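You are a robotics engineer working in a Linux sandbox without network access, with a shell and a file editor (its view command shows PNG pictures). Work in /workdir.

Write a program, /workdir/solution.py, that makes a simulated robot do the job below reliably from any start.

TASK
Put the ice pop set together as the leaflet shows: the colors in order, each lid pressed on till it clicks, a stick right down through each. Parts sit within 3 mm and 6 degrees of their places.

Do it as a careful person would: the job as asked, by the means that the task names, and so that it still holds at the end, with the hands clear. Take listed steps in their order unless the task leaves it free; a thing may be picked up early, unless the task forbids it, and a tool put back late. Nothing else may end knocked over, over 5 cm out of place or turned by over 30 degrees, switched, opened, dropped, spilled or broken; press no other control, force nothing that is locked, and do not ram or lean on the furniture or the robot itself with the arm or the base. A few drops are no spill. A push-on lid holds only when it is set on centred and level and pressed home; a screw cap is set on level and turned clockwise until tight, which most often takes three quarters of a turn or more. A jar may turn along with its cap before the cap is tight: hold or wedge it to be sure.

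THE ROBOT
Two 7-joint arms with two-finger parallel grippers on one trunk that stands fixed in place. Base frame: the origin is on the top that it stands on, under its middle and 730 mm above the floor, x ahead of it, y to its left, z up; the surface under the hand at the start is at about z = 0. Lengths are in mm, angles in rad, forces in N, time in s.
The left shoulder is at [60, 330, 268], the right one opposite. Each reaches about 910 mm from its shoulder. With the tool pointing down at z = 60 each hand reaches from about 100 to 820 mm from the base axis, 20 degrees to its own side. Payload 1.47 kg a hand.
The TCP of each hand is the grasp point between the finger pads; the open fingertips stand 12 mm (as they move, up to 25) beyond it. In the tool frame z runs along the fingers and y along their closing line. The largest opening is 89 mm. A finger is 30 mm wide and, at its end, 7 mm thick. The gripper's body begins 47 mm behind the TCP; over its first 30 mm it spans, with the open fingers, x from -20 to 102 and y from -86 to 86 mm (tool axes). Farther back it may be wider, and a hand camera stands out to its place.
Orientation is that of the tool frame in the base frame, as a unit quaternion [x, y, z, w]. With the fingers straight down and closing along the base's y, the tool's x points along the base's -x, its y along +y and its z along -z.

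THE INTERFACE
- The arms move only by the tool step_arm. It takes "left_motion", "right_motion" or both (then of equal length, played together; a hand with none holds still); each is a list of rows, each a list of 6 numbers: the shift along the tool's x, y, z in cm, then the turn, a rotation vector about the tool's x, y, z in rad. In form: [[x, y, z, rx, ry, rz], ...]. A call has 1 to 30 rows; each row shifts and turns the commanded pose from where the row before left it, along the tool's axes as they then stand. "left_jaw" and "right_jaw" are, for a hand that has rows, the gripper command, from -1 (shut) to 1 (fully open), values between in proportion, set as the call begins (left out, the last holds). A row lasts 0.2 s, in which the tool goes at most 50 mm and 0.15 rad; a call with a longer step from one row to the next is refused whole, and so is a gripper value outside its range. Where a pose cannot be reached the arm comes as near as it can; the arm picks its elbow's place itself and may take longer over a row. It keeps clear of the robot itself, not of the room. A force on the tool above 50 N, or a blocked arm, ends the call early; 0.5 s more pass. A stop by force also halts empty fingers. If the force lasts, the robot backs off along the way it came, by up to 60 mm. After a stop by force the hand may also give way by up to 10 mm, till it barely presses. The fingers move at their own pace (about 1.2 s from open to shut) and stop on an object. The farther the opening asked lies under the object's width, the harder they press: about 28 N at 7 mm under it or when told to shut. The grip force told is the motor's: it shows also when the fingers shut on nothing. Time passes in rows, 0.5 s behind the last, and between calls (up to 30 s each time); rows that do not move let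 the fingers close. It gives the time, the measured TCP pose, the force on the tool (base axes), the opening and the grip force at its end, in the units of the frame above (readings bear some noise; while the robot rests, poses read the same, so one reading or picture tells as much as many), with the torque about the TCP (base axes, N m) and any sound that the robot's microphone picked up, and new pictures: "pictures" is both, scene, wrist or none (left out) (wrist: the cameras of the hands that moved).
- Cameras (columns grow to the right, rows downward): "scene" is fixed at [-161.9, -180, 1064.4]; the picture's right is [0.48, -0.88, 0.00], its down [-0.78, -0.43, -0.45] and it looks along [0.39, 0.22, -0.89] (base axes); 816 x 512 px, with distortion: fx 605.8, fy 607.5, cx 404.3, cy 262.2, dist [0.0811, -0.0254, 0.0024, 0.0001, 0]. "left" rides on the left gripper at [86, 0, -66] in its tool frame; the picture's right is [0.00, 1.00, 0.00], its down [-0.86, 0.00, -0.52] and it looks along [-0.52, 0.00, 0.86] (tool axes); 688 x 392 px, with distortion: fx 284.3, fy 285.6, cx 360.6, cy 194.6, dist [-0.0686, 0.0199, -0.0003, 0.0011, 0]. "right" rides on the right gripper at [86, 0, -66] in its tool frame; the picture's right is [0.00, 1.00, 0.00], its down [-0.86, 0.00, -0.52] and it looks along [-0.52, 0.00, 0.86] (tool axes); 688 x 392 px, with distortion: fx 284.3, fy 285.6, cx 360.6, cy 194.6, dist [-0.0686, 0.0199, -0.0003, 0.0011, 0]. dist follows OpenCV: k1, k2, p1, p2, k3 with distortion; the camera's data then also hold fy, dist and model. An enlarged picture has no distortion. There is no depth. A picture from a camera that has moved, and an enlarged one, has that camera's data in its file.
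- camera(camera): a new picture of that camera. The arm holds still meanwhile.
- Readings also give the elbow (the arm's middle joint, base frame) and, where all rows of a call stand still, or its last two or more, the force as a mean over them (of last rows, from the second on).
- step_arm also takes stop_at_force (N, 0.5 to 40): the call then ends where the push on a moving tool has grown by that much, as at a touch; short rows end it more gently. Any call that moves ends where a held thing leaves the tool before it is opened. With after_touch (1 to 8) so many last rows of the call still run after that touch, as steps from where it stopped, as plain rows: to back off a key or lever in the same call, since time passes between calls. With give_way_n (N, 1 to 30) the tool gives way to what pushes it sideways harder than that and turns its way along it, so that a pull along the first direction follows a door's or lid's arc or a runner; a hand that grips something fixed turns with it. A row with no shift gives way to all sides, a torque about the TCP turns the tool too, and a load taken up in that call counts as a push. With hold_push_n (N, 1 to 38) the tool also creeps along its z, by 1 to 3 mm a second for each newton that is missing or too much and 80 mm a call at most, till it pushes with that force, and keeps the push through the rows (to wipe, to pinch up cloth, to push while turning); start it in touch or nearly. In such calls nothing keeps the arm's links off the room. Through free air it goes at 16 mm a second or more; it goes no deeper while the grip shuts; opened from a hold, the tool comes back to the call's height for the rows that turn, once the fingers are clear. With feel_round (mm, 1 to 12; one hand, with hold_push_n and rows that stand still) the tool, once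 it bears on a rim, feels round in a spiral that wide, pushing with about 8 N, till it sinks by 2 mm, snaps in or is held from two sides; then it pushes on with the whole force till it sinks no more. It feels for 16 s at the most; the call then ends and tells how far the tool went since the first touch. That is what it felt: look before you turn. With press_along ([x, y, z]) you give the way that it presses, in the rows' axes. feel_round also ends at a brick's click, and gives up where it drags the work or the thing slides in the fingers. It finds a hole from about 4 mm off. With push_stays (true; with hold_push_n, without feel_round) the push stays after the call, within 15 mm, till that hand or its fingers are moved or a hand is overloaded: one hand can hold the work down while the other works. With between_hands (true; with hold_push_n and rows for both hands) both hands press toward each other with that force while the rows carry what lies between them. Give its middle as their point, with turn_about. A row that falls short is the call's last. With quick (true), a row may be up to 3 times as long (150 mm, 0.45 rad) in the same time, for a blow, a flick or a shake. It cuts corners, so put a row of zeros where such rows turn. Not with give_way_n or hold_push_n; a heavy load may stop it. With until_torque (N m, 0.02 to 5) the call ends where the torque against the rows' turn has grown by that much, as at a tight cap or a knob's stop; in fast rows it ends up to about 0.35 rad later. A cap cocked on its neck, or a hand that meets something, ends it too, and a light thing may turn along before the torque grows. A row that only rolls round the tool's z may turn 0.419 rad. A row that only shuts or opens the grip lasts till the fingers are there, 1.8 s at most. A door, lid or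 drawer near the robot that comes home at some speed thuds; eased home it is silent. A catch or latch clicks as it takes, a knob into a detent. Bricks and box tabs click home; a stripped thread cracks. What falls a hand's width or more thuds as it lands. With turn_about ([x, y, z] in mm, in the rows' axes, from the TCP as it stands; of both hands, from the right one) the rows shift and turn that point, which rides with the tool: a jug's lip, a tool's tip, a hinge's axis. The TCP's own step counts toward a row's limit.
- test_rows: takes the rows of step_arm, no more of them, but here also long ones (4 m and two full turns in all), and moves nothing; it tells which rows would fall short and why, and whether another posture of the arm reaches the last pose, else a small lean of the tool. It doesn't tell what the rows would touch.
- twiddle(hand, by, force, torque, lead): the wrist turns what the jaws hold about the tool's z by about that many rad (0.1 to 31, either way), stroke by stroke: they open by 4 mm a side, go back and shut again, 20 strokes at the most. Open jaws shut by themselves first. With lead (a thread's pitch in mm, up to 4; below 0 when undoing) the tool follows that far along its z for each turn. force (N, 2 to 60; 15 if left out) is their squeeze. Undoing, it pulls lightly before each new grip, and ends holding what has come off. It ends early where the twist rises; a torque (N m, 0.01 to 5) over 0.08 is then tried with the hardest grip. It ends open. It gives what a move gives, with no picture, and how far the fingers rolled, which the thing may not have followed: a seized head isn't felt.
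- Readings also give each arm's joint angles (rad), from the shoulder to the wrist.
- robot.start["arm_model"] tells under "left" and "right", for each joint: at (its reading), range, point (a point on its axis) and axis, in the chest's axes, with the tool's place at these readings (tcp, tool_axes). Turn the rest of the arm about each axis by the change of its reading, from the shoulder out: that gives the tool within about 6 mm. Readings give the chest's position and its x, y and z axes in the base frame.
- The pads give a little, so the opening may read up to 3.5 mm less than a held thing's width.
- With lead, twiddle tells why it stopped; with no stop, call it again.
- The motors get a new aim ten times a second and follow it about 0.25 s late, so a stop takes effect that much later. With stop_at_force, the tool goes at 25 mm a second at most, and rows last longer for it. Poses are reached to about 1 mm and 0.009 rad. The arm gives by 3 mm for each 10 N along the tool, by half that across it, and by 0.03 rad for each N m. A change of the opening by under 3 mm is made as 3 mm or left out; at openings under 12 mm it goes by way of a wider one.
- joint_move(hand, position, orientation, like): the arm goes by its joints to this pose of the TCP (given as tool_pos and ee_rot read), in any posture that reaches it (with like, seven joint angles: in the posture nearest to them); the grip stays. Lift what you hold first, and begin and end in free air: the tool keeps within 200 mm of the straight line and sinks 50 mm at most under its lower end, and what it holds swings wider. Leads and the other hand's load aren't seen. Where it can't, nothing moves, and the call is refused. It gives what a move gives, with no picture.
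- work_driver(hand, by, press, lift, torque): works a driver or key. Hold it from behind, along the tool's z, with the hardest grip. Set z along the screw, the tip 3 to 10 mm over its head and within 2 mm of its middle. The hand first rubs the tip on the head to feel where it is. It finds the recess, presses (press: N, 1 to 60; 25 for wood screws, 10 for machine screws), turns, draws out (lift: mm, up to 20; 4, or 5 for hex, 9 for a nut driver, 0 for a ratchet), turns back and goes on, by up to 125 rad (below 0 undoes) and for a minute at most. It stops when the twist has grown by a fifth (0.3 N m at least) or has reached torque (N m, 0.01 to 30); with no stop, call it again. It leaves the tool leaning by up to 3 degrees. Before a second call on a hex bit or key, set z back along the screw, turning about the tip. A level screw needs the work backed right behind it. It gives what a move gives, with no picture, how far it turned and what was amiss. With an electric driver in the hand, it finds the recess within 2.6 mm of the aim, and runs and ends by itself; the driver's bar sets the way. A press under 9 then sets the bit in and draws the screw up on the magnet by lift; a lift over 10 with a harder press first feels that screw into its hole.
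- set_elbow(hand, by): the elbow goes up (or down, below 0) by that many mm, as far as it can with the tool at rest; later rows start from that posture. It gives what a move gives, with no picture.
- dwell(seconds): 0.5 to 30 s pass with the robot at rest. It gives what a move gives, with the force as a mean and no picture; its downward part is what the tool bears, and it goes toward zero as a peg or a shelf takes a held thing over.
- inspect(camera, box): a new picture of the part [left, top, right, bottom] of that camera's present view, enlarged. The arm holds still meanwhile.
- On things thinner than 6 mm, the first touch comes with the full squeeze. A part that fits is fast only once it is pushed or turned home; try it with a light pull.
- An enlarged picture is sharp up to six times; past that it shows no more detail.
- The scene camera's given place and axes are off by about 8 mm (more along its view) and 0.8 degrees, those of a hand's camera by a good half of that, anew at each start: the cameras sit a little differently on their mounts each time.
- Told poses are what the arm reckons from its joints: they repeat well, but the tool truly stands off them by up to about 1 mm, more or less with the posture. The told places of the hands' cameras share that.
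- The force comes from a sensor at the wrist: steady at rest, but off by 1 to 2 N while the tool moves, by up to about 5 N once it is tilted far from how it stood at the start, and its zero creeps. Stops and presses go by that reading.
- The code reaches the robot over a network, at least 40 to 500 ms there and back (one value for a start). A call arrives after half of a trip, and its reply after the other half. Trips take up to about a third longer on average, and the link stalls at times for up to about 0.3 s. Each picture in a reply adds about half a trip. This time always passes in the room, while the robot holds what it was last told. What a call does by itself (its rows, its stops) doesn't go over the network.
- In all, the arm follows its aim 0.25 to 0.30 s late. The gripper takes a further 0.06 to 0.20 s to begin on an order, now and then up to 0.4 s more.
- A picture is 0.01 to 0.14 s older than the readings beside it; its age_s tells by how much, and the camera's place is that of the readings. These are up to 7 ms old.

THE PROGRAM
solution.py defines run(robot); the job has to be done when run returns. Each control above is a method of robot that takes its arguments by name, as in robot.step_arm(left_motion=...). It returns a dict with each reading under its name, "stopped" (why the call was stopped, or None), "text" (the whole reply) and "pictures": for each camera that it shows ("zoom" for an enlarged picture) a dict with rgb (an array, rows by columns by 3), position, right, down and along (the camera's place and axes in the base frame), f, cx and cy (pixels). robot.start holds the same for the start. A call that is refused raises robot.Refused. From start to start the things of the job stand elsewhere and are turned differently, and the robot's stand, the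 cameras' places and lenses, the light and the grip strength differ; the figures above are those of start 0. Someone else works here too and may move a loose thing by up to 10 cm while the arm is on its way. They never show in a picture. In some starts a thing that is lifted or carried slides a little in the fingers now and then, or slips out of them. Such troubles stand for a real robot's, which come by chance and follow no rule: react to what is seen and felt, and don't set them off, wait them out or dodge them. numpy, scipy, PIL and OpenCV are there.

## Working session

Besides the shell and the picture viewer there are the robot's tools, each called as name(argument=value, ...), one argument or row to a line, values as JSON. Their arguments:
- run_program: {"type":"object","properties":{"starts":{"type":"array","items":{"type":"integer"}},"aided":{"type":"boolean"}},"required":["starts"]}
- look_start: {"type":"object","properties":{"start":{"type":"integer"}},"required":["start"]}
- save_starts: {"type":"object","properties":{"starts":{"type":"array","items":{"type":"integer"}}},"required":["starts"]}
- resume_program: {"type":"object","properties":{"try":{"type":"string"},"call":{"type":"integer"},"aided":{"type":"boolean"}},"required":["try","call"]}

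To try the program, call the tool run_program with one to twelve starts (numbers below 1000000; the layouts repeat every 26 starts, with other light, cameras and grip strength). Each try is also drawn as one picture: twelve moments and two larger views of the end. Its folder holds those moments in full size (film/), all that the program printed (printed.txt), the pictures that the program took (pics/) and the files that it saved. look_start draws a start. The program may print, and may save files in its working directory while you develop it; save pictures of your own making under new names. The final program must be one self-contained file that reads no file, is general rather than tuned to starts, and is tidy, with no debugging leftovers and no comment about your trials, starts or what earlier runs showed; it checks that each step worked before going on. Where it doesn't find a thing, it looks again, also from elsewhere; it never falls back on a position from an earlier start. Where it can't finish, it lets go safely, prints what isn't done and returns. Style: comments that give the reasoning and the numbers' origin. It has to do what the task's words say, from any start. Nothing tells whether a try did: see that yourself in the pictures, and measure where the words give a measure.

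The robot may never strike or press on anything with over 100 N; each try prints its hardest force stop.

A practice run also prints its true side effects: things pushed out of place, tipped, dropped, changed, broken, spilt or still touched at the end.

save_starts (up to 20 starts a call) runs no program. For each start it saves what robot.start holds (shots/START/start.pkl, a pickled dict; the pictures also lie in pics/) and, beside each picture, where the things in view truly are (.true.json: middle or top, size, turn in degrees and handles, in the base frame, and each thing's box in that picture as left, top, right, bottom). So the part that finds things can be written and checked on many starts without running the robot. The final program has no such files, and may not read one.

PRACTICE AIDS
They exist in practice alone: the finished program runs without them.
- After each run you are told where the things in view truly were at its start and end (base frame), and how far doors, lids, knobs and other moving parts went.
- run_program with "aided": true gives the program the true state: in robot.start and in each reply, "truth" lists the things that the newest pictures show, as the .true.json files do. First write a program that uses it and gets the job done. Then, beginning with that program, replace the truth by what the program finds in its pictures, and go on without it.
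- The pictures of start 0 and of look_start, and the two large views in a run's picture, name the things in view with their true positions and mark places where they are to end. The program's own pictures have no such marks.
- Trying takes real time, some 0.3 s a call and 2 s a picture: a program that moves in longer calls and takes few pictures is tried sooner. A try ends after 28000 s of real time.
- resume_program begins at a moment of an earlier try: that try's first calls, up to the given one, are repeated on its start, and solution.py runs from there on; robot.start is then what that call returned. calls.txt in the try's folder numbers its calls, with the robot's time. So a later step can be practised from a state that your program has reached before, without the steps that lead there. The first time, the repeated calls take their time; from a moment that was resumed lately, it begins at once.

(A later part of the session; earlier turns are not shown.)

```bash
cd /workdir && ls && wc -l src/*.py && cat build.sh && cat tmp/res.sh && cat tmp/main_full.py tmp/main_final.py src/z_dev.py
```

```text
build.sh
lib0.py
pics
probe.py
runs
shots
solution.py
src
start0
tmp
   325 src/a_geometry.py
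   222 src/b_vision.py
   176 src/c_fitting.py
   120 src/d_finding.py
   235 src/e_arms.py
   249 src/f_robot.py
   248 src/g_survey.py
   228 src/h_planning.py
   326 src/i_handling.py
   144 src/k_job.py
    75 src/z_dev.py
  2348 total
#!/bin/bash
cd /workdir; cat src/[a-y]_*.py src/z_dev.py $1 > solution.py; python -m pyflakes solution.py 2>/dev/null; python -c "import ast;ast.parse(open('solution.py').read())"; wc -l solution.py
#!/bin/bash
# res.sh CP : build a main that resumes from this checkpoint
cat > /workdir/tmp/main_r.py <<EOT
def run(robot):
    import traceback
    w=restore(Assembly,robot,'$(ls /workdir/runs/$1*/cp_$2.pkl)')
    try: w.assemble(); w.withdraw()
    except Exception:
        log(traceback.format_exc()); print(traceback.format_exc()[-300:])
EOT
/workdir/build.sh tmp/main_r.py
def run(robot):
    import traceback
    w=Assembly(Spy(robot)); w.dev_start={k:v for k,v in robot.start.items() if k!='pictures'}
    keepv=[]; look=w.look
    def look2(arm):
        v=look(arm); keepv.append((w.robot.n,arm.hand,dict((k,x) for k,x in w.readings.items() if k not in('pictures',)))); return v
    w.look=look2
    try:
        try: w.find_everything()
        finally: pickle.dump(dict(keep=keepv,start=w.dev_start,sides=w.sides,things=[(th.name,th.pose) for th in w.things],mounts=[a.mount for a in w.arms]),open('survey.pkl','wb'))
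        checkpoint(w,'survey')
        w.assemble(); w.withdraw()
    except Exception:
        log(traceback.format_exc()); print(traceback.format_exc()[-300:])


def run(robot):
    job = Assembly(robot)
    try:
        job.find_everything()
        job.assemble()
    except Trouble as trouble:
        print(f"Not finished: {trouble}.")
        parts = [*job.stands, job.plate, *job.molds, *job.lids, *job.sticks]
        print("Not in place:", ", ".join(part.name for part in parts if not part.seated) or "none")
    finally:
        job.withdraw()


# DEV
import pickle, time, builtins, warnings
warnings.filterwarnings('ignore',message='Gimbal')
LOG=open('log.txt','w')
def log(*a): builtins.print(*a,file=LOG,flush=True)
def note(*args):
    out=[]
    for a in args:
        if isinstance(a,np.ndarray) and a.shape==(4,4):
            out.append(str(np.round(np.r_[a[:3,3],Rotation.from_matrix(a[:3,:3]).as_euler('ZYX',degrees=True)],1).tolist()))
        elif isinstance(a,(np.ndarray,tuple)): out.append(str(np.round(np.array(a,float),2).tolist()))
        elif isinstance(a,(float,np.floating)): out.append('%.2f'%a)
        else: out.append(str(a))
    log(*out)
class Spy:
    def __init__(s,robot):
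        s.r=robot; s.start=robot.start; s.Refused=robot.Refused; s.n=0
    def __getattr__(s,name):
        def f(**k):
            try: r=getattr(s.r,name)(**k)
            except s.r.Refused as e:
                s.n+=1; log('   #%d REFUSED'%s.n,name,{a:np.round(b,2).tolist() if isinstance(b,list) else b for a,b in k.items() if 'motion' not in a},e); raise
            s.n+=1
            if name=='test_rows': return r
            extra=[l[:120] for l in r['text'].split('\n') if l and not l.startswith('stopped') and not l.startswith(('left_','right_','chest','time_s','truth')) and 'joints allow' not in l]
            h=k.get('hand') or k.get('camera') or ('left' if 'left_motion' in k else 'right')
            if name in('step_arm','joint_move'):
                log('   #%d t=%.1f %s %s'%(s.n,r['time_s'],name[:5],h[0]),r[h+'_tool_pos'],'F',r[h+'_contact_force'],'gap',r[h+'_finger_gap'],'q',np.round(r[h+'_joint angles'],2).tolist(),{a:b for a,b in k.items() if a not in('hand','position','orientation','like') and 'motion' not in a} or '',(r['stopped'] or '')[:75],extra or '')
            elif name in('camera','inspect'): log('   #%d'%s.n,name,h,k.get('box',''))
            return r
        return f
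import os
KEPT=[0]
def keep(view,thing,others):
    KEPT[0]+=1; os.makedirs('fits',exist_ok=True)
    im=np.clip(view.rgb*view.gray,0,255).astype(np.uint8)[:,:,::-1].copy(); raw=im.copy()
    e=Edges(view,thing,Solids(others+view.robot))
    if len(e.points):
        e.match(thing.pose,3); m=e.misses(thing.pose); p=view.project(carry(thing.pose,e.points))
        for q,w,mm in zip(p,e.weight,m):
            cv2.circle(im,tuple(np.rint(q*16).astype(int)),14,(0,255,0) if w>.5 and abs(mm)<0.8+0.2*view.scale_at(thing.middle) else ((0,255,255) if w>.5 else (255,0,255)),-1,cv2.LINE_AA,4)
    cv2.putText(im,'%d %s'%(KEPT[0],thing.name),(5,20),0,.7,(255,255,255),2)
    cv2.imwrite('fits/%03d.jpg'%KEPT[0],im); log('      fit picture',KEPT[0])
def keep_case(view,thing,others,spread,about):
    os.makedirs('cases',exist_ok=True)
    pickle.dump(dict(n=KEPT[0]+1,f=view.focal[0],told=view.told,mount=view.arm.mount,gap=view.arm.gap,gray=view.gray,thing=(thing.name,thing.pose),others=[(t.name,t.pose) for t in others],spread=spread,about=about,held=thing is view.arm.load),open('cases/%03d.pkl'%(KEPT[0]+1),'wb'))
def state_of(w):
    return dict(things=[(t.name,t.pose,t.seated) for t in w.things],more=[(t.base and w.things.index(t.base),t.former) for t in w.things],stands=[w.things.index(s) for s in w.stands],mounts=[a.mount for a in w.arms],sides=w.sides,start=w.dev_start,n=w.robot.n,readings={k:v for k,v in w.readings.items() if k!='pictures'})
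def checkpoint(w,name):
    pickle.dump(state_of(w),open('cp_%03d.pkl'%w.robot.n,'wb')); log('CHECKPOINT',w.robot.n,name,'t',w.readings['time_s'],'cpu %.0f'%time.process_time())
def restore(cls,robot,path):
    S=pickle.load(open(path,'rb')); spy=Spy(robot); spy.start=dict(S['start']); spy.start.update(robot.start); spy.start.update(S['readings']); spy.n=S['n']
    w=cls(spy); w.dev_start=S['start']; w.sides=S['sides']
    for t,(n,p,s) in zip(w.things,S['things']): t.pose,t.seated=p,s
    for t in w.things:
        if t.seated: t.base=w.tray
    for t,(b,f) in zip(w.things,S.get('more',[])): t.base,t.former=b and w.things[b],f
    w.floor=85
    w.stands=[w.things[k] for k in S['stands']]
    for a,m in zip(w.arms,S['mounts']): a.mount=m
    for a in w.arms: w.look(a)
    return w
def truth_in_tray(robot):
    T=[]
    for c in ('scene','left','right'):
        r=robot.camera(camera=c)['truth']; T+=r if isinstance(r,list) else r['things']
    T={(t['name'],tuple(t['centre'])):t for t in T}
    tray=[t for t in T.values() if t['name']=='drip tray'][0]; F=inverse(frame(tray['centre'],tray['yaw']))
    out=[]
    for (n,c),t in sorted(T.items()):
        p=carry(F,c); pitch=138 if 'stand' in n else 50
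        if abs(p[1])<20 and n!='drip tray' and 'stick' not in n: out.append('%s(%.1f %.1f)'%(n[:3]+n[-3],p[0]-pitch*round(p[0]/pitch),p[1]))
    log('TRUTH tray',tray['centre'],tray['yaw'],*out)
```

```bash
cd /workdir && cat src/a_geometry.py src/b_vision.py
```

```text
"""Puts the ice pop set together: stands, rack plate, molds, lids, sticks, as on the leaflet.

Everything is found by fitting models of the parts to the hand cameras' pictures. The two arms
disagree by a millimetre or more, so the hand that carries a part also measures its seat.
Lengths are in mm, angles in degrees (joint angles in rad), poses are 4 x 4 matrices.
"""
import collections
import contextlib
import copy
import functools
import itertools

import cv2
import numpy as np
from scipy import ndimage
from scipy.sparse.csgraph import dijkstra
from scipy.spatial.transform import Rotation

HANDS = ("left", "right")
UP = np.array([0.0, 0.0, 1.0])


class Trouble(Exception):
    """A step did not work; the message says which."""


class Blocked(Trouble):
    """An arm did not get where it was sent."""


class Refusal(Blocked):
    """The robot would not take a call; nothing has moved."""


class Misfit(Trouble):
    """A part, still in the hand, did not go home."""


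class Missing(Trouble):
    """A thing is not where it was last seen."""

    def __init__(self, thing, how="is not where it was"):
        super().__init__(f"the {thing.name} {how}")
        self.thing = thing


class Dropped(Missing):
    """A part has left the hand."""


# ---------------------------------------------------------------------------------------------
# Frames
# ---------------------------------------------------------------------------------------------

def frame(at=(0, 0, 0), yaw=0.0, pitch=0.0, roll=0.0):
    pose = np.eye(4)
    pose[:3, :3] = Rotation.from_euler("ZYX", [yaw, pitch, roll], degrees=True).as_matrix()
    pose[:3, 3] = at
    return pose


def screw(step):
    """The pose of six numbers: a shift and a rotation vector."""
    pose = np.eye(4)
    pose[:3, :3] = Rotation.from_rotvec(step[3:], degrees=True).as_matrix()
    pose[:3, 3] = step[:3]
    return pose


def inverse(pose):
    return np.linalg.inv(pose)


def carry(pose, points):
    return np.asarray(points, float) @ pose[:3, :3].T + pose[:3, 3]


def shifted(pose, by):
    return frame(by) @ pose


def yaw_of(pose):
    """Where the pose heads. Its y tells that, for y stays level when a part tips over."""
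    return np.degrees(np.arctan2(-pose[0, 1], pose[1, 1]))


def lean_of(pose):
    """The angle between the pose's z and straight up."""
    return np.degrees(np.arccos(np.clip(pose[2, 2], -1, 1)))


def distance(a, b):
    return np.linalg.norm(a[:3, 3] - b[:3, 3])


def angle_between(a, b):
    return np.degrees(Rotation.from_matrix(a[:3, :3].T @ b[:3, :3]).magnitude())


def wrapped(angle, period=360.0):
    return (angle + period / 2) % period - period / 2


def unit(vectors):
    return vectors / np.maximum(np.linalg.norm(vectors, axis=-1, keepdims=True), 1e-9)


def tool_down(at, yaw=0.0, tilt=0.0):
    """Fingers down. At yaw 0 the camera is on the -x side; at tilt 31 it looks straight down."""
    return frame(at, yaw, 180.0 + tilt)


# ---------------------------------------------------------------------------------------------
# Shapes: unions of convex pieces, for outlines in pictures and for clearance
# ---------------------------------------------------------------------------------------------

class Piece:
    """A convex piece: its corners, and what encloses it: a box of these half sizes, grown
    sideways by radius and then to all sides by padding."""

    def __init__(self, corners, middle, half, radius=0.0, padding=0.0):
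        self.corners = np.array(corners, float)
        self.middle = np.array(middle, float)
        self.size = np.array([*half, radius, padding], float)


def box(x, y, z):
    spans = np.array([x, y, z], float)
    return Piece(list(itertools.product(*spans)), spans.mean(1), abs(np.diff(spans))[:, 0] / 2)


def ring(radius, z, centre=(0, 0), count=40):
    turn = np.arange(count) * 2 * np.pi / count
    return np.c_[centre[0] + radius * np.cos(turn), centre[1] + radius * np.sin(turn),
                 np.full(count, float(z))]


def lathe(*profile, centre=(0, 0)):
    """A turned piece from a convex profile of (radius, z)."""
    radii, heights = np.array(profile, float).T
    return Piece(np.vstack([ring(r, z, centre) for r, z in profile]),
                 (*centre, (heights.min() + heights.max()) / 2),
                 (0, 0, np.ptp(heights) / 2), radii.max())


def outline(x, y, z):
    """A level rectangle, counter-clockwise from above."""
    return np.array([[x[0], y[0], z], [x[1], y[0], z], [x[1], y[1], z], [x[0], y[1], z]], float)


class Shape:
    """pieces make the silhouette; marks are (paint, loop): level loops of edges inside it,
    with that paint to their left as seen from above; holes are loops that one sees through.
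    The paint "any" stands for a change of colour either way."""

    def __init__(self, pieces, marks=(), holes=(), period=0.0, silhouette="own", blind=None, lit=None,
                 solid=None):
        self.pieces, self.marks, self.holes = pieces, marks, holes
        self.solid = solid or pieces    # what is in the way, where that is less than the pieces
        self.period = period            # it looks the same after this turn; 0 if it is round
        self.silhouette = silhouette    # the paint within the silhouette; None if it is of no use
        self.blind = blind              # tells which edge points cannot be trusted
        self.lit = lit                  # the part of it that shows its paint even in the shade
        self.corners = np.vstack([piece.corners for piece in pieces])
        self.low, self.high = self.corners.min(0), self.corners.max(0)
        self.middle = (self.low + self.high) / 2
        self.radius = np.linalg.norm(self.corners - self.middle, axis=1).max()

    def lying(self, lean):
        """Its pose on the table, with its middle over the origin, when it leans so toward +x."""
        pose = frame(pitch=lean)
        return shifted(pose, -np.r_[carry(pose, self.middle)[:2], carry(pose, self.corners)[:, 2].min()])


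class Thing:
    """A part or a piece of the room."""

    def __init__(self, name, shape, paint=None, pose=None):
        self.name, self.shape, self.paint, self.pose = name, shape, paint, pose
        self.grip = None        # its pose in the tool while a hand holds it
        self.base = None        # the tray or block that it stands in
        self.offset = None      # its pose in that base, while the base is looked for
        self.former = None      # its pose before it was picked up or missed
        self.seated = False

    def at(self, pose):
        return Thing(self.name, self.shape, self.paint, pose)

    @property
    def middle(self):
        return carry(self.pose, self.shape.middle)


def capsule(start, end, radius):
    """A thing with round ends between two points."""
    length = np.linalg.norm(np.subtract(end, start))
    ball = [(radius * np.cos(a), radius * np.sin(a)) for a in np.radians([0, 40, 75])]
    corners = [ring(r, z, count=10) for r, h in ball for z in (-h, length + h)]
    corners += [ring(radius, z, count=10) for z in np.arange(60, length, 60)]
    pose = frame(start)
    pose[:3, :3] = Rotation.align_vectors([np.subtract(end, start)], [UP])[0].as_matrix()
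    piece = Piece(np.vstack(corners), (0, 0, length / 2), (0, 0, length / 2), padding=radius)
    return Thing("robot", Shape([piece]), pose=pose)


class Solids:
    """The prisms round the pieces of some things; tells how far points are from them."""

    def __init__(self, things):
        self.things = things
        pieces = [(thing.pose, piece) for thing in things for piece in thing.shape.solid]
        self.poses = np.array([pose for pose, _ in pieces]).reshape(-1, 4, 4)
        self.middles = np.array([carry(pose, piece.middle) for pose, piece in pieces]).reshape(-1, 3)
        self.sizes = np.array([piece.size for _, piece in pieces]).reshape(-1, 5)
        halves = self.sizes[:, :3] + self.sizes[:, 3:4] * (1, 1, 0) + self.sizes[:, 4:]
        self.extents = (abs(self.poses[:, :3, :3]) @ halves[..., None])[..., 0]

    def distance(self, points, within=60.0):
        """Distances beyond within are told as within; inside a prism they are below zero."""
        flat = points.reshape(-1, 3)
        nearest = np.full(len(flat), float(within))
        columns = np.ascontiguousarray(flat.T)
        lows, highs = self.middles - self.extents - within, self.middles + self.extents + within
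        for k in np.flatnonzero((lows < flat.max(0)).all(1) & (highs > flat.min(0)).all(1)):
            near = np.flatnonzero(((columns > lows[k, :, None]) & (columns < highs[k, :, None])).all(0))
            x, y, z = (abs((flat[near] - self.middles[k]) @ self.poses[k, :3, :3]) - self.sizes[k, :3]).T
            side = (np.hypot(np.maximum(x, 0), np.maximum(y, 0))
                    + np.minimum(np.maximum(x, y), 0) - self.sizes[k, 3])
            gap = (np.hypot(np.maximum(side, 0), np.maximum(z, 0))
                   + np.minimum(np.maximum(side, z), 0) - self.sizes[k, 4])
            nearest[near] = np.minimum(nearest[near], gap)
        return nearest.reshape(points.shape[:-1])

    def hide(self, points, eye, step=4.0, margin=1.5):
        """Whether the way from each point to the eye is blocked, or nearly so."""
        if not len(points):
            return np.zeros(0, bool)
        ways = eye - points
        lengths = np.linalg.norm(ways, axis=1)[:, None]
        along = np.minimum(np.arange(step + 1, lengths.max(), step), lengths - 20) / lengths
        return (self.distance(points[:, None] + along[..., None] * ways[:, None], margin + 2) < margin).any(1)


# The parts' sizes come from enlarged pictures of them, taken from several sides. Each has its
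# origin in the middle of its underside. The tray's white strip is on its -y side, so along its
# +x the colours follow as the leaflet's view from above shows them.
COLOURS = ("red", "orange", "yellow", "green", "purple")
PITCH = 50.0                    # between the molds
SOCKET_X, PEG_Y = 138.0, 17.0   # the stands' places in the tray, their pegs' places on them
TRAY_FLOOR, SOCKET_TOP = 4.0, 18.0
STAND_TOP, PEG_TOP = 68.0, 82.0
PLATE_TOP = 10.0
COLLAR_UNDERSIDE, COLLAR_TOP, MOLD_TOP = 62.0, 66.0, 80.0
LID_DECK, LID_TOP = 12.0, 24.0
STICK_LENGTH, STICK_PITCH = 135.0, 36.0
BLOCK_TOP, BLOCK_HOLE_FLOOR = 30.0, 5.0

STRIP = outline((-100, 100), (-45.5, -33.5), TRAY_FLOOR + 0.4)
STRIP_AND_LABELS = Shape([box((-160, 160), (-50, -33), (0, 12))])
SOCKETS = [box((x - 13.5, x + 13.5), (-31.5, 31.5), (TRAY_FLOOR, SOCKET_TOP)) for x in (-SOCKET_X, SOCKET_X)]
TRAY = Shape([box((-160, 160), (-50, 50), (0, 12))] + SOCKETS,
             marks=[("white", STRIP)], holes=[STRIP], period=360,
             solid=[box((-160, 160), (-50, 50), (0, TRAY_FLOOR))] + SOCKETS
             + [box((-160, 160), (side * 46, side * 50), (0, 12)) for side in (-1, 1)]
             + [box((side * 156, side * 160), (-50, 50), (0, 12)) for side in (-1, 1)],
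             # The rim may hide the strip's outer edge, and white labels cover the wall beside it.
             blind=lambda p: (p[:, 1] < -43) & (p[:, 2] < 11) & ((p[:, 2] > 1) | (abs(p[:, 0]) > 96)))
STAND = Shape([box((-10, 10), (-28, 28), (0, 16)), box((-6, 6), (-28, 28), (16, STAND_TOP))]
              + [lathe((3.5, STAND_TOP), (3.5, 80.8), (2.3, PEG_TOP), centre=(0, y))
                 for y in (-PEG_Y, PEG_Y)],
              # In the shade its white sides take the colour of whatever they face.
              marks=[("any", outline((-5.9, 5.9), (-27.9, 27.9), STAND_TOP)),
                     ("any", outline((-9.9, 9.9), (-27.9, 27.9), 16))]
              + [("any", ring(2.3, PEG_TOP, (0, y), 16)) for y in (-PEG_Y, PEG_Y)],
              period=180, silhouette="any", lit=Shape([box((-6, 6), (-28, 28), (STAND_TOP, STAND_TOP + 1))]))
PLATE_HOLES = ([ring(18.23, PLATE_TOP, (PITCH * i, 0))[::-1] for i in range(-2, 3)]
               + [ring(4.2, PLATE_TOP, (x, y), 16)[::-1]
                  for x in (-SOCKET_X, SOCKET_X) for y in (-PEG_Y, PEG_Y)])
PLATE = Shape([box((-150, 150), (-28, 28), (0, PLATE_TOP))],
              marks=[("white", loop) for loop in
                     PLATE_HOLES + [outline((-150, 150), (-28.1, 28.1), PLATE_TOP)]],
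              holes=PLATE_HOLES[:5], period=180, silhouette=None)
MOLD = Shape([lathe((13.2, 0), (18.15, COLLAR_UNDERSIDE)),
              lathe((21.5, COLLAR_UNDERSIDE), (21.5, COLLAR_TOP)),
              lathe((18.5, COLLAR_TOP), (18.5, 79), (17.5, MOLD_TOP))],
             marks=[("light", ring(14.95, MOLD_TOP)[::-1])])
LID = Shape([lathe((22.15, 0), (22.15, LID_DECK)), lathe((8, LID_DECK), (8, LID_TOP))],
            marks=[("light", ring(3.5, 22, count=20)[::-1])])
STICK = Shape([lathe((2.4, 0), (3, 0.6), (3, STICK_LENGTH - 0.6), (2.4, STICK_LENGTH))],
              silhouette="any")
BLOCK = Shape([box((-93, 93), (-30, 30), (0, BLOCK_TOP))], period=180)
# The leaflet lies on a wedge, 420 wide and 303 up its slope, which leans toward its frame's +x.
BOARD_LEAN = 30.0
BOARD = Shape([Piece([(x, y, z) for y in (-210, 210) for x, z in ((0, 0), (0, 303), (170, 98))],
                     (85, 0, 151.5), (85, 210, 151.5))], period=360, silhouette="any",
              lit=Shape([box((0, 1), (-210, 210), (0, 303))]))

# The leans at which a fallen part comes to rest on the table, as follows from its shape: a stand on
# its foot and top, a mold on its base and collar, a lid on its deck and chimney; or upside down.
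FALLEN = {STAND: [94.4], PLATE: [], MOLD: [82.4, 180], LID: [140, 180], STICK: [90]}


def restated(shape, pose, reverse=False):
    """The same place, told so that a round part's y is level. A stick or the plate is the same
    end for end; it is told with its z upward, or with reverse the other way round."""
    if shape in (STICK, PLATE) and (lean_of(pose) > 90) != reverse:
        pose = pose @ frame(2 * shape.middle, roll=180)
    if not shape.period and 3 < lean_of(pose) < 177:
        pose = frame(pose[:3, 3], np.degrees(np.arctan2(pose[1, 2], pose[0, 2])), lean_of(pose))
    return pose


def fingertip_reach(gap):
    """How far the fingertips stand beyond the TCP: they swing on links 55 mm long."""
    return np.sqrt(55.0 ** 2 - (gap / 2 - 9.0) ** 2) - 30.0


def finger_shape(gap):
    """Pads, their backs, knuckles and links, in the tool frame."""
    tip = fingertip_reach(gap)
    return Shape([box((-wide, wide), (side * (gap / 2 + inner), side * (gap / 2 + outer)),
                      (tip - start, tip - end))
                  for side in (-1, 1) for wide, inner, outer, start, end in
                  ((15, 0, 7, 40, 0), (10, 5, 12, 45, 14), (13, 0, 17, 58, 39),
                   (13, -4, 32, 75, 53))])


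# ---------------------------------------------------------------------------------------------
# Pictures
# ---------------------------------------------------------------------------------------------

# Each paint's hue and how far it strays in light and shade, once the table is made gray.
HUES = {"red": (1, 9), "orange": (22, 8), "yellow": (46, 11), "green": (135, 22),
        "purple": (272, 25), "teal": (186, 18), "brown": (18, 14), "wood": (30, 12)}
TOOL_TO_CAMERA = frame((86.5, 0, -67), 0, -31.1) @ frame(yaw=90)   # as the robot tells it


def smoothstep(values, low, high):
    return np.clip((values - low) / (high - low), 0, 1)


class View:
    """A picture with its camera. mount is the camera's true pose in its told one; gray is the
    table's colour, which a wide picture measures for itself."""

    def __init__(self, picture, mount, gap, gray=None, robot=(), arm=None):
        self.arm = arm
        self.robot = list(robot)        # the robot's own links as they stood, which may be in view
        self.told = np.eye(4)
        axes = np.column_stack([picture[name] for name in ("right", "down", "along")])
        self.told[:3, :3] = Rotation.from_matrix(axes).as_matrix()
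        self.told[:3, 3] = picture["position"]
        self.focal = np.array([picture["f"], picture.get("fy", picture["f"])])
        self.centre = np.array([picture["cx"], picture["cy"]])
        self.lens = np.array(picture.get("dist", np.zeros(5)), float)
        self.height, self.width = picture["rgb"].shape[:2]
        self.remount(mount)
        self.mask_fingers(gap)
        rgb = cv2.GaussianBlur(picture["rgb"].astype(np.float32), (0, 0), 0.8)
        self.gray = self._table_colour(rgb) if gray is None else gray
        self.rgb = rgb / self.gray.astype(np.float32)          # the table is now about (1, 1, 1)
        self.hue, self.saturation, self.value = cv2.split(cv2.cvtColor(self.rgb, cv2.COLOR_RGB2HSV))

    def remount(self, mount):
        self.pose = self.told @ mount
        self.eye = self.pose[:3, 3]

    def mask_fingers(self, gap):
        fingers = self.draw(finger_shape(gap), self.told @ inverse(TOOL_TO_CAMERA))
        self.clear = ~cv2.dilate(fingers, np.ones((3, 3)), iterations=int(self.focal[0] / 40)).astype(bool)

    def with_gap(self, gap):
        view = copy.copy(self)
        view.mask_fingers(gap)
        return view

    def from_tool(self, tool):
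        """The same camera with the tool elsewhere, to tell what it would see from there."""
        view = copy.copy(self)
        view.told = tool @ TOOL_TO_CAMERA
        view.remount(np.eye(4))
        return view

    def sees(self, points, obstacles, step):
        pixels = self.project(points)
        seen = sample(self.clear.astype(np.uint8), pixels[None])[0] > 0
        seen[seen] = ~obstacles.hide(points[seen], self.eye, step)
        return seen

    def _table_colour(self, rgb):
        """The table is the commonest gray; the paper is twice as light, the fingers are black."""
        pixels = rgb[self.clear][::7]
        top = pixels.max(1)
        grays = pixels[(np.ptp(pixels, axis=1) < 0.26 * top) & (top > 45) & (top < 165)]
        if len(grays) < 100:
            return np.full(3, 100.0)
        level = grays.mean(1)
        return np.median(grays[abs(level / np.percentile(level, 40) - 1) < 0.25], axis=0)

    def project(self, points):
        local = (points - self.eye) @ self.pose[:3, :3]
        x, y = np.moveaxis(local[..., :2] / np.maximum(local[..., 2:], 5.0), -1, 0)
        k1, k2, p1, p2 = self.lens[:4]
        r = np.minimum(x * x + y * y, 2.5)      # the lens formula holds within the picture only
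        gain = 1 + r * (k1 + r * k2)
        bent = np.stack([x * gain + 2 * p1 * x * y * (r < 2.5) + p2 * (r + 2 * x * x) * (r < 2.5),
                         y * gain + p1 * (r + 2 * y * y) * (r < 2.5) + 2 * p2 * x * y * (r < 2.5)], -1)
        return bent * self.focal + self.centre

    def onto(self, pixels, z):
        """Where the pixels' rays meet the level z."""
        matrix = np.array([[self.focal[0], 0, self.centre[0]], [0, self.focal[1], self.centre[1]],
                           [0, 0, 1]])
        flat = cv2.undistortPoints(np.array(pixels, float).reshape(-1, 1, 2), matrix, self.lens)
        rays = np.c_[flat[:, 0], np.ones(len(flat))] @ self.pose[:3, :3].T
        return self.eye + rays * ((z - self.eye[2]) / np.minimum(rays[:, 2], -1e-3))[:, None]

    def inside(self, pixels, margin=0):
        return ((pixels >= margin) & (pixels <= (self.width - 1 - margin,
                                                 self.height - 1 - margin))).all(-1)

    def scale_at(self, point):
        """Pixels to the mm at that point."""
        return self.focal[0] / max((point - self.eye) @ self.pose[:3, 2], 30.0)

    def draw(self, shape, pose, window=None):
        """The shape's silhouette as a mask of the picture, or of a (left, top, right, bottom)."""
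        left, top, right, bottom = window or (0, 0, self.width, self.height)
        mask = np.zeros((bottom - top, right - left), np.uint8)
        loops = [(piece.corners, 1) for piece in shape.pieces] + [(h, 0) for h in shape.holes]
        for corners, paint in loops:
            pixels = self._in_front(carry(pose, corners))
            if len(pixels):
                hull = cv2.convexHull(np.rint((pixels - (left, top)) * 16).astype(np.int32))
                cv2.fillConvexPoly(mask, hull, paint, shift=4)
        return mask

    def _in_front(self, points):
        """The pixels of those points that are in front of the camera."""
        return np.clip(self.project(points[(points - self.eye) @ self.pose[:3, 2] > 5]), -8000, 8000)

    def silhouette(self, thing):
        return self.draw(thing.shape, thing.pose)

    def window(self, thing, grow=0.0):
        """(left, top, right, bottom) round the thing within the picture; None if out of view."""
        pixels = self._in_front(carry(thing.pose, thing.shape.corners))
        if not len(pixels):
            return None
        margin = grow * np.ptp(pixels, axis=0).min() + 3
        low = np.maximum(pixels.min(0) - margin, 0).astype(int)
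        high = np.minimum(pixels.max(0) + margin, (self.width, self.height)).astype(int)
        return (*low.tolist(), *high.tolist()) if (high - low > 4).all() else None

    def _hue_match(self, paint):
        hue, spread = HUES[paint]
        off = (180 - abs(abs(self.hue - hue) - 180)) / (1.2 * spread)
        return 1 / (1 + np.square(off * off))

    @functools.lru_cache(maxsize=32)
    def likeness(self, paint):
        """How much each pixel looks like that paint, from 0 to 1."""
        if paint == "white":
            # White in shade is no lighter than the table in the light, so compare it with the
            # table close by, sunlit patches included.
            table = self.table_mask(lightest=1.7).astype(np.float32)
            nearby = ((cv2.GaussianBlur(table * self.value, (0, 0), 9) + 0.01)
                      / (cv2.GaussianBlur(table, (0, 0), 9) + 0.01))
            like = smoothstep(self.value / nearby, 1.12, 1.4) * smoothstep(-self.saturation, -0.3, -0.2)
        else:
            like = self._hue_match(paint) * smoothstep(self.value, 0.08, 0.16)
            if paint == "brown":
                like *= smoothstep(self.saturation, 0.2, 0.35) * smoothstep(-self.value, -1.15, -0.85)
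            elif paint == "wood":       # paler than the orange parts, lighter than the block
                like *= (smoothstep(self.saturation, 0.15, 0.25) * smoothstep(-self.saturation, -0.72, -0.58)
                         * smoothstep(self.value, 0.8, 1.1))
            elif paint in COLOURS[:3]:
                like *= smoothstep(self.saturation, 0.35, 0.5)
            else:
                like *= smoothstep(self.saturation, 0.2, 0.35)
        return like.astype(np.float32)

    @functools.lru_cache(maxsize=8)
    def slopes(self, paint, blur, coarse):
        """The height of steps in that paint, along the columns and along the rows. The likeness
        ignores shading, which suits a coarse search; the plain amount puts edges where they are."""
        if paint == "light":
            amount = self.value
        elif paint == "any":
            red, green, blue = cv2.split(self.rgb)
            level = (red + green + blue) / 3 + 0.2
            amount = cv2.merge([0.8 * np.log(level), (red - blue) / level, (green - (red + blue) / 2) / level])
        elif paint == "white":
            amount = self.rgb.min(2)
        elif coarse:
            amount = self.likeness(paint)
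        else:
            amount = self._hue_match(paint) * self.saturation * self.value
        amount = cv2.GaussianBlur(amount.astype(np.float32), (0, 0), blur)
        return np.dstack(np.gradient(amount, axis=(1, 0))) * np.float32(2.5 * np.hypot(blur, 1))

    def table_mask(self, lightest=1.22):
        """Large plain gray areas, up to that much lighter than the table mostly is."""
        level = cv2.GaussianBlur(self.value, (0, 0), 1.2)
        slope = np.hypot(*np.gradient(np.log(level + 0.05)))
        plain = (self.saturation < 0.2) & (level > 0.45) & (slope < 0.025) & self.clear
        labels, count = ndimage.label(plain)
        ids = 1 + np.flatnonzero(np.bincount(labels.ravel(), minlength=count + 1)[1:] > 1500)
        if not len(ids):
            return np.zeros_like(plain)
        return np.isin(labels, ids[np.array(ndimage.median(level, labels, ids)) < lightest])


def find_table(views):
    """The gray table's four edges, from its wooden rim, as (outward normal, distance from the
    origin, whether it was seen). For an edge out of view, the distance is that of the farthest
    bit of table in view."""
    tops, rims = [], []
    for view in views:
        table = view.table_mask()
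        wood = (abs(wrapped(view.hue - 30)) < 14) & (view.saturation > 0.3) & (view.value > 0.9)
        beside = cv2.dilate(table.astype(np.uint8), np.ones((11, 11))).astype(bool)
        first = wood & ~cv2.erode(wood.astype(np.uint8), np.ones((3, 3))).astype(bool)
        for found, mask, stride in ((tops, table, 23), (rims, first & beside & view.clear, 1)):
            pixels = np.argwhere(mask)[::stride, ::-1]
            if len(pixels):
                points = view.onto(pixels, 0.0)
                found.append(points[np.linalg.norm(points - view.eye, axis=1) < 1100, :2])
    if not tops or not rims:
        return []
    tops, rims = np.vstack(tops), np.vstack(rims)

    def edge(angle):
        """The count of rim points on the best line with little table beyond it, and its place."""
        normal = np.array([np.cos(np.radians(angle)), np.sin(np.radians(angle))])
        most, bound = np.percentile(tops @ normal, [88, 98])
        counts, places = np.histogram(rims @ normal, np.arange(most, bound + 300, 4.0))
        counts = np.convolve(counts, [1, 2, 1], "same")
        return counts.max(), places[counts.argmax()], normal, bound

    square = max(np.arange(0, 90, 0.5),
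                 key=lambda angle: sum(edge(angle + 90 * k)[0] ** 2 for k in range(4)))
    sides = []
    for angle in square + 90 * np.arange(4):
        count, place, normal, bound = edge(angle)
        sides.append((np.r_[normal, 0.0], place if count > 60 else bound, count > 60))
    return sides
```

```bash
cd /workdir && cat src/c_fitting.py src/d_finding.py
```

```text
# ---------------------------------------------------------------------------------------------
# Measuring: a part's edges are fitted to those in the pictures
# ---------------------------------------------------------------------------------------------

def sample(image, pixels, outside=0.0):
    """The image at an array of pixels (rows x columns x 2), interpolated."""
    return cv2.remap(image, pixels.astype(np.float32), None, cv2.INTER_LINEAR,
                     borderMode=cv2.BORDER_CONSTANT, borderValue=[outside] * 4)


class Edges:
    """Points on the edges that a view should show of a thing: where they lie on the thing, the
    way inward in the picture and the paint that lies that way."""

    def __init__(self, view, thing, others):
        shape, pose = thing.shape, thing.pose
        eye_level = carry(inverse(pose), view.eye)[2]
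        loops = [(paint, loop, False) for paint, loop in shape.marks if loop[0, 2] < eye_level]
        for piece in shape.pieces if shape.silhouette else ():
            pixels = view.project(carry(pose, piece.corners)).astype(np.float32)
            order = cv2.convexHull(pixels, clockwise=True, returnPoints=False)[:, 0]
            loops.append((thing.paint if shape.silhouette == "own" else "any", piece.corners[order], True))
        covered = view.draw(shape, pose)
        for other in others.things if thing.paint in COLOURS else ():
            if other.paint == thing.paint:      # a lid has no outline against its mold
                covered |= view.silhouette(other)
        itself = Solids([thing])
        self.scale = view.scale_at(thing.middle)
        spacing = max(1.0, 3.0 / self.scale)
        points, normals, paints = [], [], []
        for paint, loop, is_silhouette in loops:
            loop = np.vstack([loop, loop[:1]])
            run = np.r_[0, np.cumsum(np.linalg.norm(np.diff(loop, axis=0), axis=1))]
            stops = np.arange(spacing / 2, run[-1], max(spacing, run[-1] / 300))
            here, ahead = (np.column_stack([np.interp(stops + by, run, c) for c in loop.T])
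                           for by in (0, 0.02))
            pixels = view.project(carry(pose, here))
            way = view.project(carry(pose, ahead)) - pixels
            inward = unit(way)[:, ::-1] * (1, -1)
            keep = view.inside(pixels, 6) & (sample(view.clear.astype(np.uint8), pixels[None])[0] > 0)
            keep &= np.linalg.norm(way, axis=1) > 0.004 * self.scale      # not end on
            if is_silhouette:
                keep &= sample(covered, (pixels - 2.5 * inward)[None])[0] == 0
            elif paint == "any":
                keep &= ~itself.hide(carry(pose, here), view.eye, margin=-0.3)
            points.append(here[keep])
            normals.append(inward[keep])
            paints += [paint] * int(keep.sum())
        points, normals = np.vstack(points), np.vstack(normals)
        keep = ~others.hide(carry(pose, points), view.eye)
        if shape.blind:
            keep &= ~shape.blind(points)
        self.view, self.points, self.normals = view, points[keep], normals[keep]
        self.paints = np.array(paints, dtype=str)[keep]

    def steps(self, pixels, blur, coarse=False):
        """By how much the paint rises inward, at rows of trial pixels for the points."""
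        rise = np.zeros(pixels.shape[:2], np.float32)
        for paint in set(self.paints):
            mine = self.paints == paint
            slopes = sample(self.view.slopes(paint, blur, coarse), pixels[:, mine])
            half = slopes.shape[2] // 2
            across = (slopes[..., :half] * self.normals[mine, :1]
                      + slopes[..., half:] * self.normals[mine, 1:])
            rise[:, mine] = across[..., 0] if half == 1 else np.linalg.norm(across, axis=2)
        return rise

    def match(self, pose, reach):
        """Looks up to reach pixels to both sides for the true edge; near ones count for more."""
        pixels = self.view.project(carry(pose, self.points))
        offsets = np.arange(-reach - 1, reach + 1.01, 0.5)
        rise = self.steps(pixels + offsets[:, None, None] * self.normals, 0.8)
        before, here, after = rise[:-2], rise[1:-1], rise[2:]
        merit = here * ((here >= before) & (here > after)) / (1 + (offsets[1:-1, None] / reach * 2) ** 2)
        pick = merit.argmax(0), np.arange(len(pixels))
        bend = np.minimum(before[pick] - 2 * here[pick] + after[pick], -1e-6)
        found = offsets[1:-1][pick[0]] + 0.25 * (before[pick] - after[pick]) / bend
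        self.found = pixels + np.clip(found, -reach - 1, reach + 1)[:, None] * self.normals
        self.weight = smoothstep(here[pick], 0.02, 0.08) * (merit[pick] > 0)

    def misses(self, pose, inset=0.0):
        offsets = self.view.project(carry(pose, self.points)) - self.found
        return (offsets * self.normals).sum(1) + inset * self.scale


class Doubt:
    """How far a thing may be from its pose: standard deviations along and round the axes of a
    frame. By default that is the thing's own frame."""

    def __init__(self, thing, spread, about=None):
        self.spread = np.maximum(np.array(spread, float), 1e-3)
        self.about = thing.pose if about is None else about
        self.within = inverse(self.about) @ thing.pose

    def pose(self, step):
        return self.about @ screw(step) @ self.within


def importance(slopes):
    """Shares for edge points, from how far each unknown moves each of them across its edge. Half goes
    by leverage: the few points on a stick's tip tell its swing, which all the others do not."""
    leverage = (slopes * np.linalg.solve(slopes.T @ slopes + 0.1 * len(slopes) * np.eye(slopes.shape[1]),
                                         slopes.T).T).sum(1) + 1e-9
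    return (1 / len(slopes) + leverage / leverage.sum()) / 2


def snap(edges, doubt):
    """The step within the doubt that lays most edge points on edges: a random search that
    narrows round its best, on ever sharper pictures. It needs no close first guess."""
    random = np.random.default_rng(0)
    best = np.zeros(6)
    for narrowing in (1.6, 0.45, 0.15):
        def pixels_at(step):
            return edges.view.project(carry(doubt.pose(step), edges.points))
        pixels = pixels_at(best)
        flow = np.array([pixels_at(best + 0.1 * change) - pixels for change in np.diag(doubt.spread)]) * 10
        trials = random.normal(0, narrowing, (900, 6)) * (np.arange(900) > 0)[:, None]
        blur = np.clip(0.2 * narrowing * np.sqrt((flow ** 2).sum((0, 2)).mean()), 1.0, 8.0)
        rise = edges.steps(pixels + np.tensordot(trials, flow, 1), round(blur), coarse=True)
        doubtful = ((best / doubt.spread + trials) ** 2).sum(1)
        merit = np.sqrt(np.maximum(rise, 0)) @ importance((flow * edges.normals).sum(2).T)
        best = best + trials[(merit - 0.002 * doubtful).argmax()] * doubt.spread
    return best


def fit(views, thing, others, spread, about=None, mount=None):
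    """Gives the thing's pose and the share of its edge that lies on an edge of the pictures.
    With mount, the camera's mount is fitted as well and comes as a third result."""
    doubt = Doubt(thing, spread, about)
    # The unknowns: the pose; how far bevels and blur set the edges in, which would otherwise pass
    # for distance; and the mount.
    scale = np.r_[doubt.spread, 0.3, [3.0] * 3, [0.6] * 3][:7 if mount is None else 13]
    state = np.zeros(len(scale))
    groups = []
    for view in views:
        edges = Edges(view, thing, others)
        if len(edges.points) >= 15:
            loose = doubt if mount is None else Doubt(thing, (5, 5, 3, 0.5, 0.5, 1.5))
            step = snap(edges, loose)
            edges = Edges(view, thing.at(loose.pose(step)), others)
            if len(edges.points) >= 15:
                edges.match(loose.pose(step), 4)
                groups.append(edges)
                state[:6] = step if mount is None else 0

    def misses(state):
        if mount is not None:
            for view in views:
                view.remount(mount @ screw(state[7:]))
        pose = doubt.pose(state[:6])
        return np.concatenate([edges.misses(pose, state[6]) for edges in groups])

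    def slopes(state):
        moved = np.column_stack([misses(state + 0.01 * change) for change in np.diag(scale)])
        return (moved - misses(state)[:, None]) * 100

    for tolerances in ((6, 3, 1.5), (1.5, 1, 0.8), (0.8, 0.8, 0.8)):
        if groups:
            # Neighbouring points err together, by the pixel and by the model's faults alike.
            weight = np.concatenate([edges.weight / (2.5 + (0.5 * edges.scale) ** 2) for edges in groups])
            for tolerance in tolerances:
                slope, now = slopes(state), misses(state)
                trust = weight / (1 + (now / tolerance) ** 2)
                state = state - scale * np.linalg.solve(slope.T * trust @ slope + np.eye(len(scale)),
                                                        slope.T * trust @ now + state / scale)
            misses(state)
        pose = doubt.pose(state[:6])
        groups = [edges for edges in (Edges(edges.view, thing.at(pose), others) for edges in groups)
                  if len(edges.points)]
        for edges in groups:
            edges.match(pose, 3)
    found = [edges.weight * (abs(edges.misses(pose, state[6])) < 0.8 + 0.2 * edges.scale) for edges in groups]
    share = np.concatenate(found) @ importance(slopes(state)[:, :6]) if found else 0.0
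    return (pose, share) + (() if mount is None else (mount @ screw(state[7:]),))


# ---------------------------------------------------------------------------------------------
# Finding: patches of a part's paint suggest places, and its silhouette in all views decides
# ---------------------------------------------------------------------------------------------

class Search:
    """Looks for one thing in some views. What the known things cover tells nothing either way,
    unless its paint shows there: it may stand in front of them, or lie on them."""

    def __init__(self, views, thing, known, allowed):
        self.thing, self.allowed = thing, allowed
        # The robot and the leaflet may pass for any paint, and blurred warm colours for wood.
        alike = (None, thing.paint, *(COLOURS[:3] if thing.paint == "wood" else ()))
        self.views = []
        for view in views:
            free, paint = view.clear.copy(), view.likeness(thing.paint)
            for other in known + view.robot:
                if view.window(other):
                    covered = view.draw(Shape(other.shape.pieces), other.pose)
                    covered = cv2.dilate(covered, np.ones((3, 3)), iterations=int(view.focal[0] / 400) + 2) > 0
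                    if thing.shape in FALLEN and other.shape is not BOARD and other.paint not in alike:
                        covered &= paint < 0.5
                    if thing.paint == "white" and other.shape is TRAY:
                        covered |= cv2.dilate(view.draw(STRIP_AND_LABELS, other.pose), np.ones((5, 5))) > 0
                    free &= ~covered
            self.views.append((view, free, paint * free))

    def overlap(self, pose, views=None):
        """The share that silhouette and paint have in common; less where little of it shows."""
        shape, common, joint = self.thing.shape, 0.0, 0.0
        for view, free, paint in self.views if views is None else views:
            window = view.window(self.thing.at(pose), grow=0.2)
            if window:
                part = np.s_[window[1]:window[3], window[0]:window[2]]
                drawn = view.draw(shape, pose, window) * free[part]
                lit = shape.lit if lean_of(pose) < 45 else None
                due = drawn if lit is None else drawn * np.maximum(view.draw(lit, pose, window), 0.05 + 0.15 * paint[part])
                whole = cv2.contourArea(cv2.convexHull(
                    view.project(carry(pose, (lit or shape).corners)).astype(np.float32))) + 1
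                common += (due * paint[part]).sum() / whole
                joint += (due + (1 - drawn) * paint[part]).sum() / whole
        return common / (joint + 0.3)

    def support(self, pose):
        """Like the overlap, but half of it counts without the view that helps most, since a lit
        patch can fool any one view."""
        without = min(self.overlap(pose, self.views[:k] + self.views[k + 1:]) for k in range(len(self.views)))
        return (self.overlap(pose) + without) / 2

    def patches(self):
        """Each view's patches of the paint that are of about the right size, by their middle pixels."""
        shape = self.thing.shape
        for entry in self.views:
            view, _, paint = entry
            patches = cv2.morphologyEx((paint > 0.5).astype(np.uint8), cv2.MORPH_CLOSE, np.ones((5, 5)))
            _, _, stats, centres = cv2.connectedComponentsWithStats(patches)
            for area, centre in zip(stats[1:, cv2.CC_STAT_AREA], centres[1:]):
                size = area / (shape.radius * view.scale_at(view.onto(centre, 20)[0])) ** 2
                if (0.015 if shape is STICK else 0.08) < size < 6:
                    yield entry, centre

    def guess(self, entry, at, lean):
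        """The pose with its middle there and that lean that best explains this one view."""
        shape = self.thing.shape
        turns = np.arange(0, 360 if lean % 180 else shape.period or 1, 6 if shape is STICK else 15)
        return max((frame(at, turn, lean) @ frame(-shape.middle) for turn in turns),
                   key=lambda pose: self.overlap(pose, [entry]))

    def on_the_table(self, lean):
        """(overlap, pose) of the likeliest place where it rests on the table with that lean."""
        height = carry(self.thing.shape.lying(lean), self.thing.shape.middle)[2]
        places = [(entry, entry[0].onto(centre, height)[0]) for entry, centre in self.patches()]
        return self.best([self.guess(entry, at, lean) for entry, at in places if self.allowed(at)], False)

    def anywhere(self):
        """The same, but it may lean on other things or lie on them. The other views tell how far
        along its ray a patch is."""
        blurred = [(view, cv2.GaussianBlur(paint, (0, 0), 4 * view.focal[0] / 300)) for view, _, paint in self.views]
        places = []
        for entry, centre in self.patches():
            ray = entry[0].onto([centre] * 26, np.arange(3, 133, 5))
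            support = sum(sample(paint, view.project(ray)[None])[0] for view, paint in blurred)
            at = np.average(ray, 0, np.exp(8 * support))
            if self.allowed(at):
                places.append((support.max(), entry, at))
        places.sort(key=lambda place: -place[0])
        leans = range(0, 91, 15) if self.thing.shape in (STICK, PLATE) else range(0, 181, 20)
        return self.best([self.thing.former] + [self.guess(entry, at, lean) for _, entry, at in places[:6]
                                                for lean in leans], True)

    def best(self, guesses, propped):
        found = []
        for score, pose in sorted(((self.overlap(pose), pose) for pose in guesses), key=lambda pair: -pair[0]):
            if len(found) < (7 if propped else 4) and score > 0.1 and all(
                    distance(pose, other) > 20 or angle_between(pose, other) > 30 for _, other in found):
                found.append(self.polish(pose, propped))
        return max((pair for pair in found if self.allowed(pair[1][:3, 3])), key=lambda pair: pair[0],
                   default=(0, None))

    def polish(self, pose, propped):
        """Slides and turns it on the table, and if propped also along and round its own axes, in
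        ever smaller steps."""
        shape = self.thing.shape
        score = self.overlap(pose)
        sliding = [0, 1, 5] if shape.period or lean_of(pose) > 10 else [0, 1]
        step = max(shape.radius / 3, 12.0)
        while step > 1 - 0.5 * propped:
            steps = np.diag([step] * 3 + [np.degrees(step / shape.radius)] * 3)
            own = pose @ frame(shape.middle)
            level = frame(own[:3, 3], yaw_of(pose))
            moves = [(level, steps[k]) for k in sliding] + [(own, change) for change in steps] * propped
            trials = [about @ screw(sign * change) @ inverse(about) @ pose for about, change in moves for sign in (-1, 1)]
            trials = [shifted(trial, max(-carry(trial, shape.corners)[:, 2].min(), 0) * UP) for trial in trials]
            better, moved = max(((self.overlap(trial), trial) for trial in trials), key=lambda pair: pair[0])
            if better > score + 1e-3:
                score, pose = better, moved
            else:
                step /= 2
        return score, pose
```

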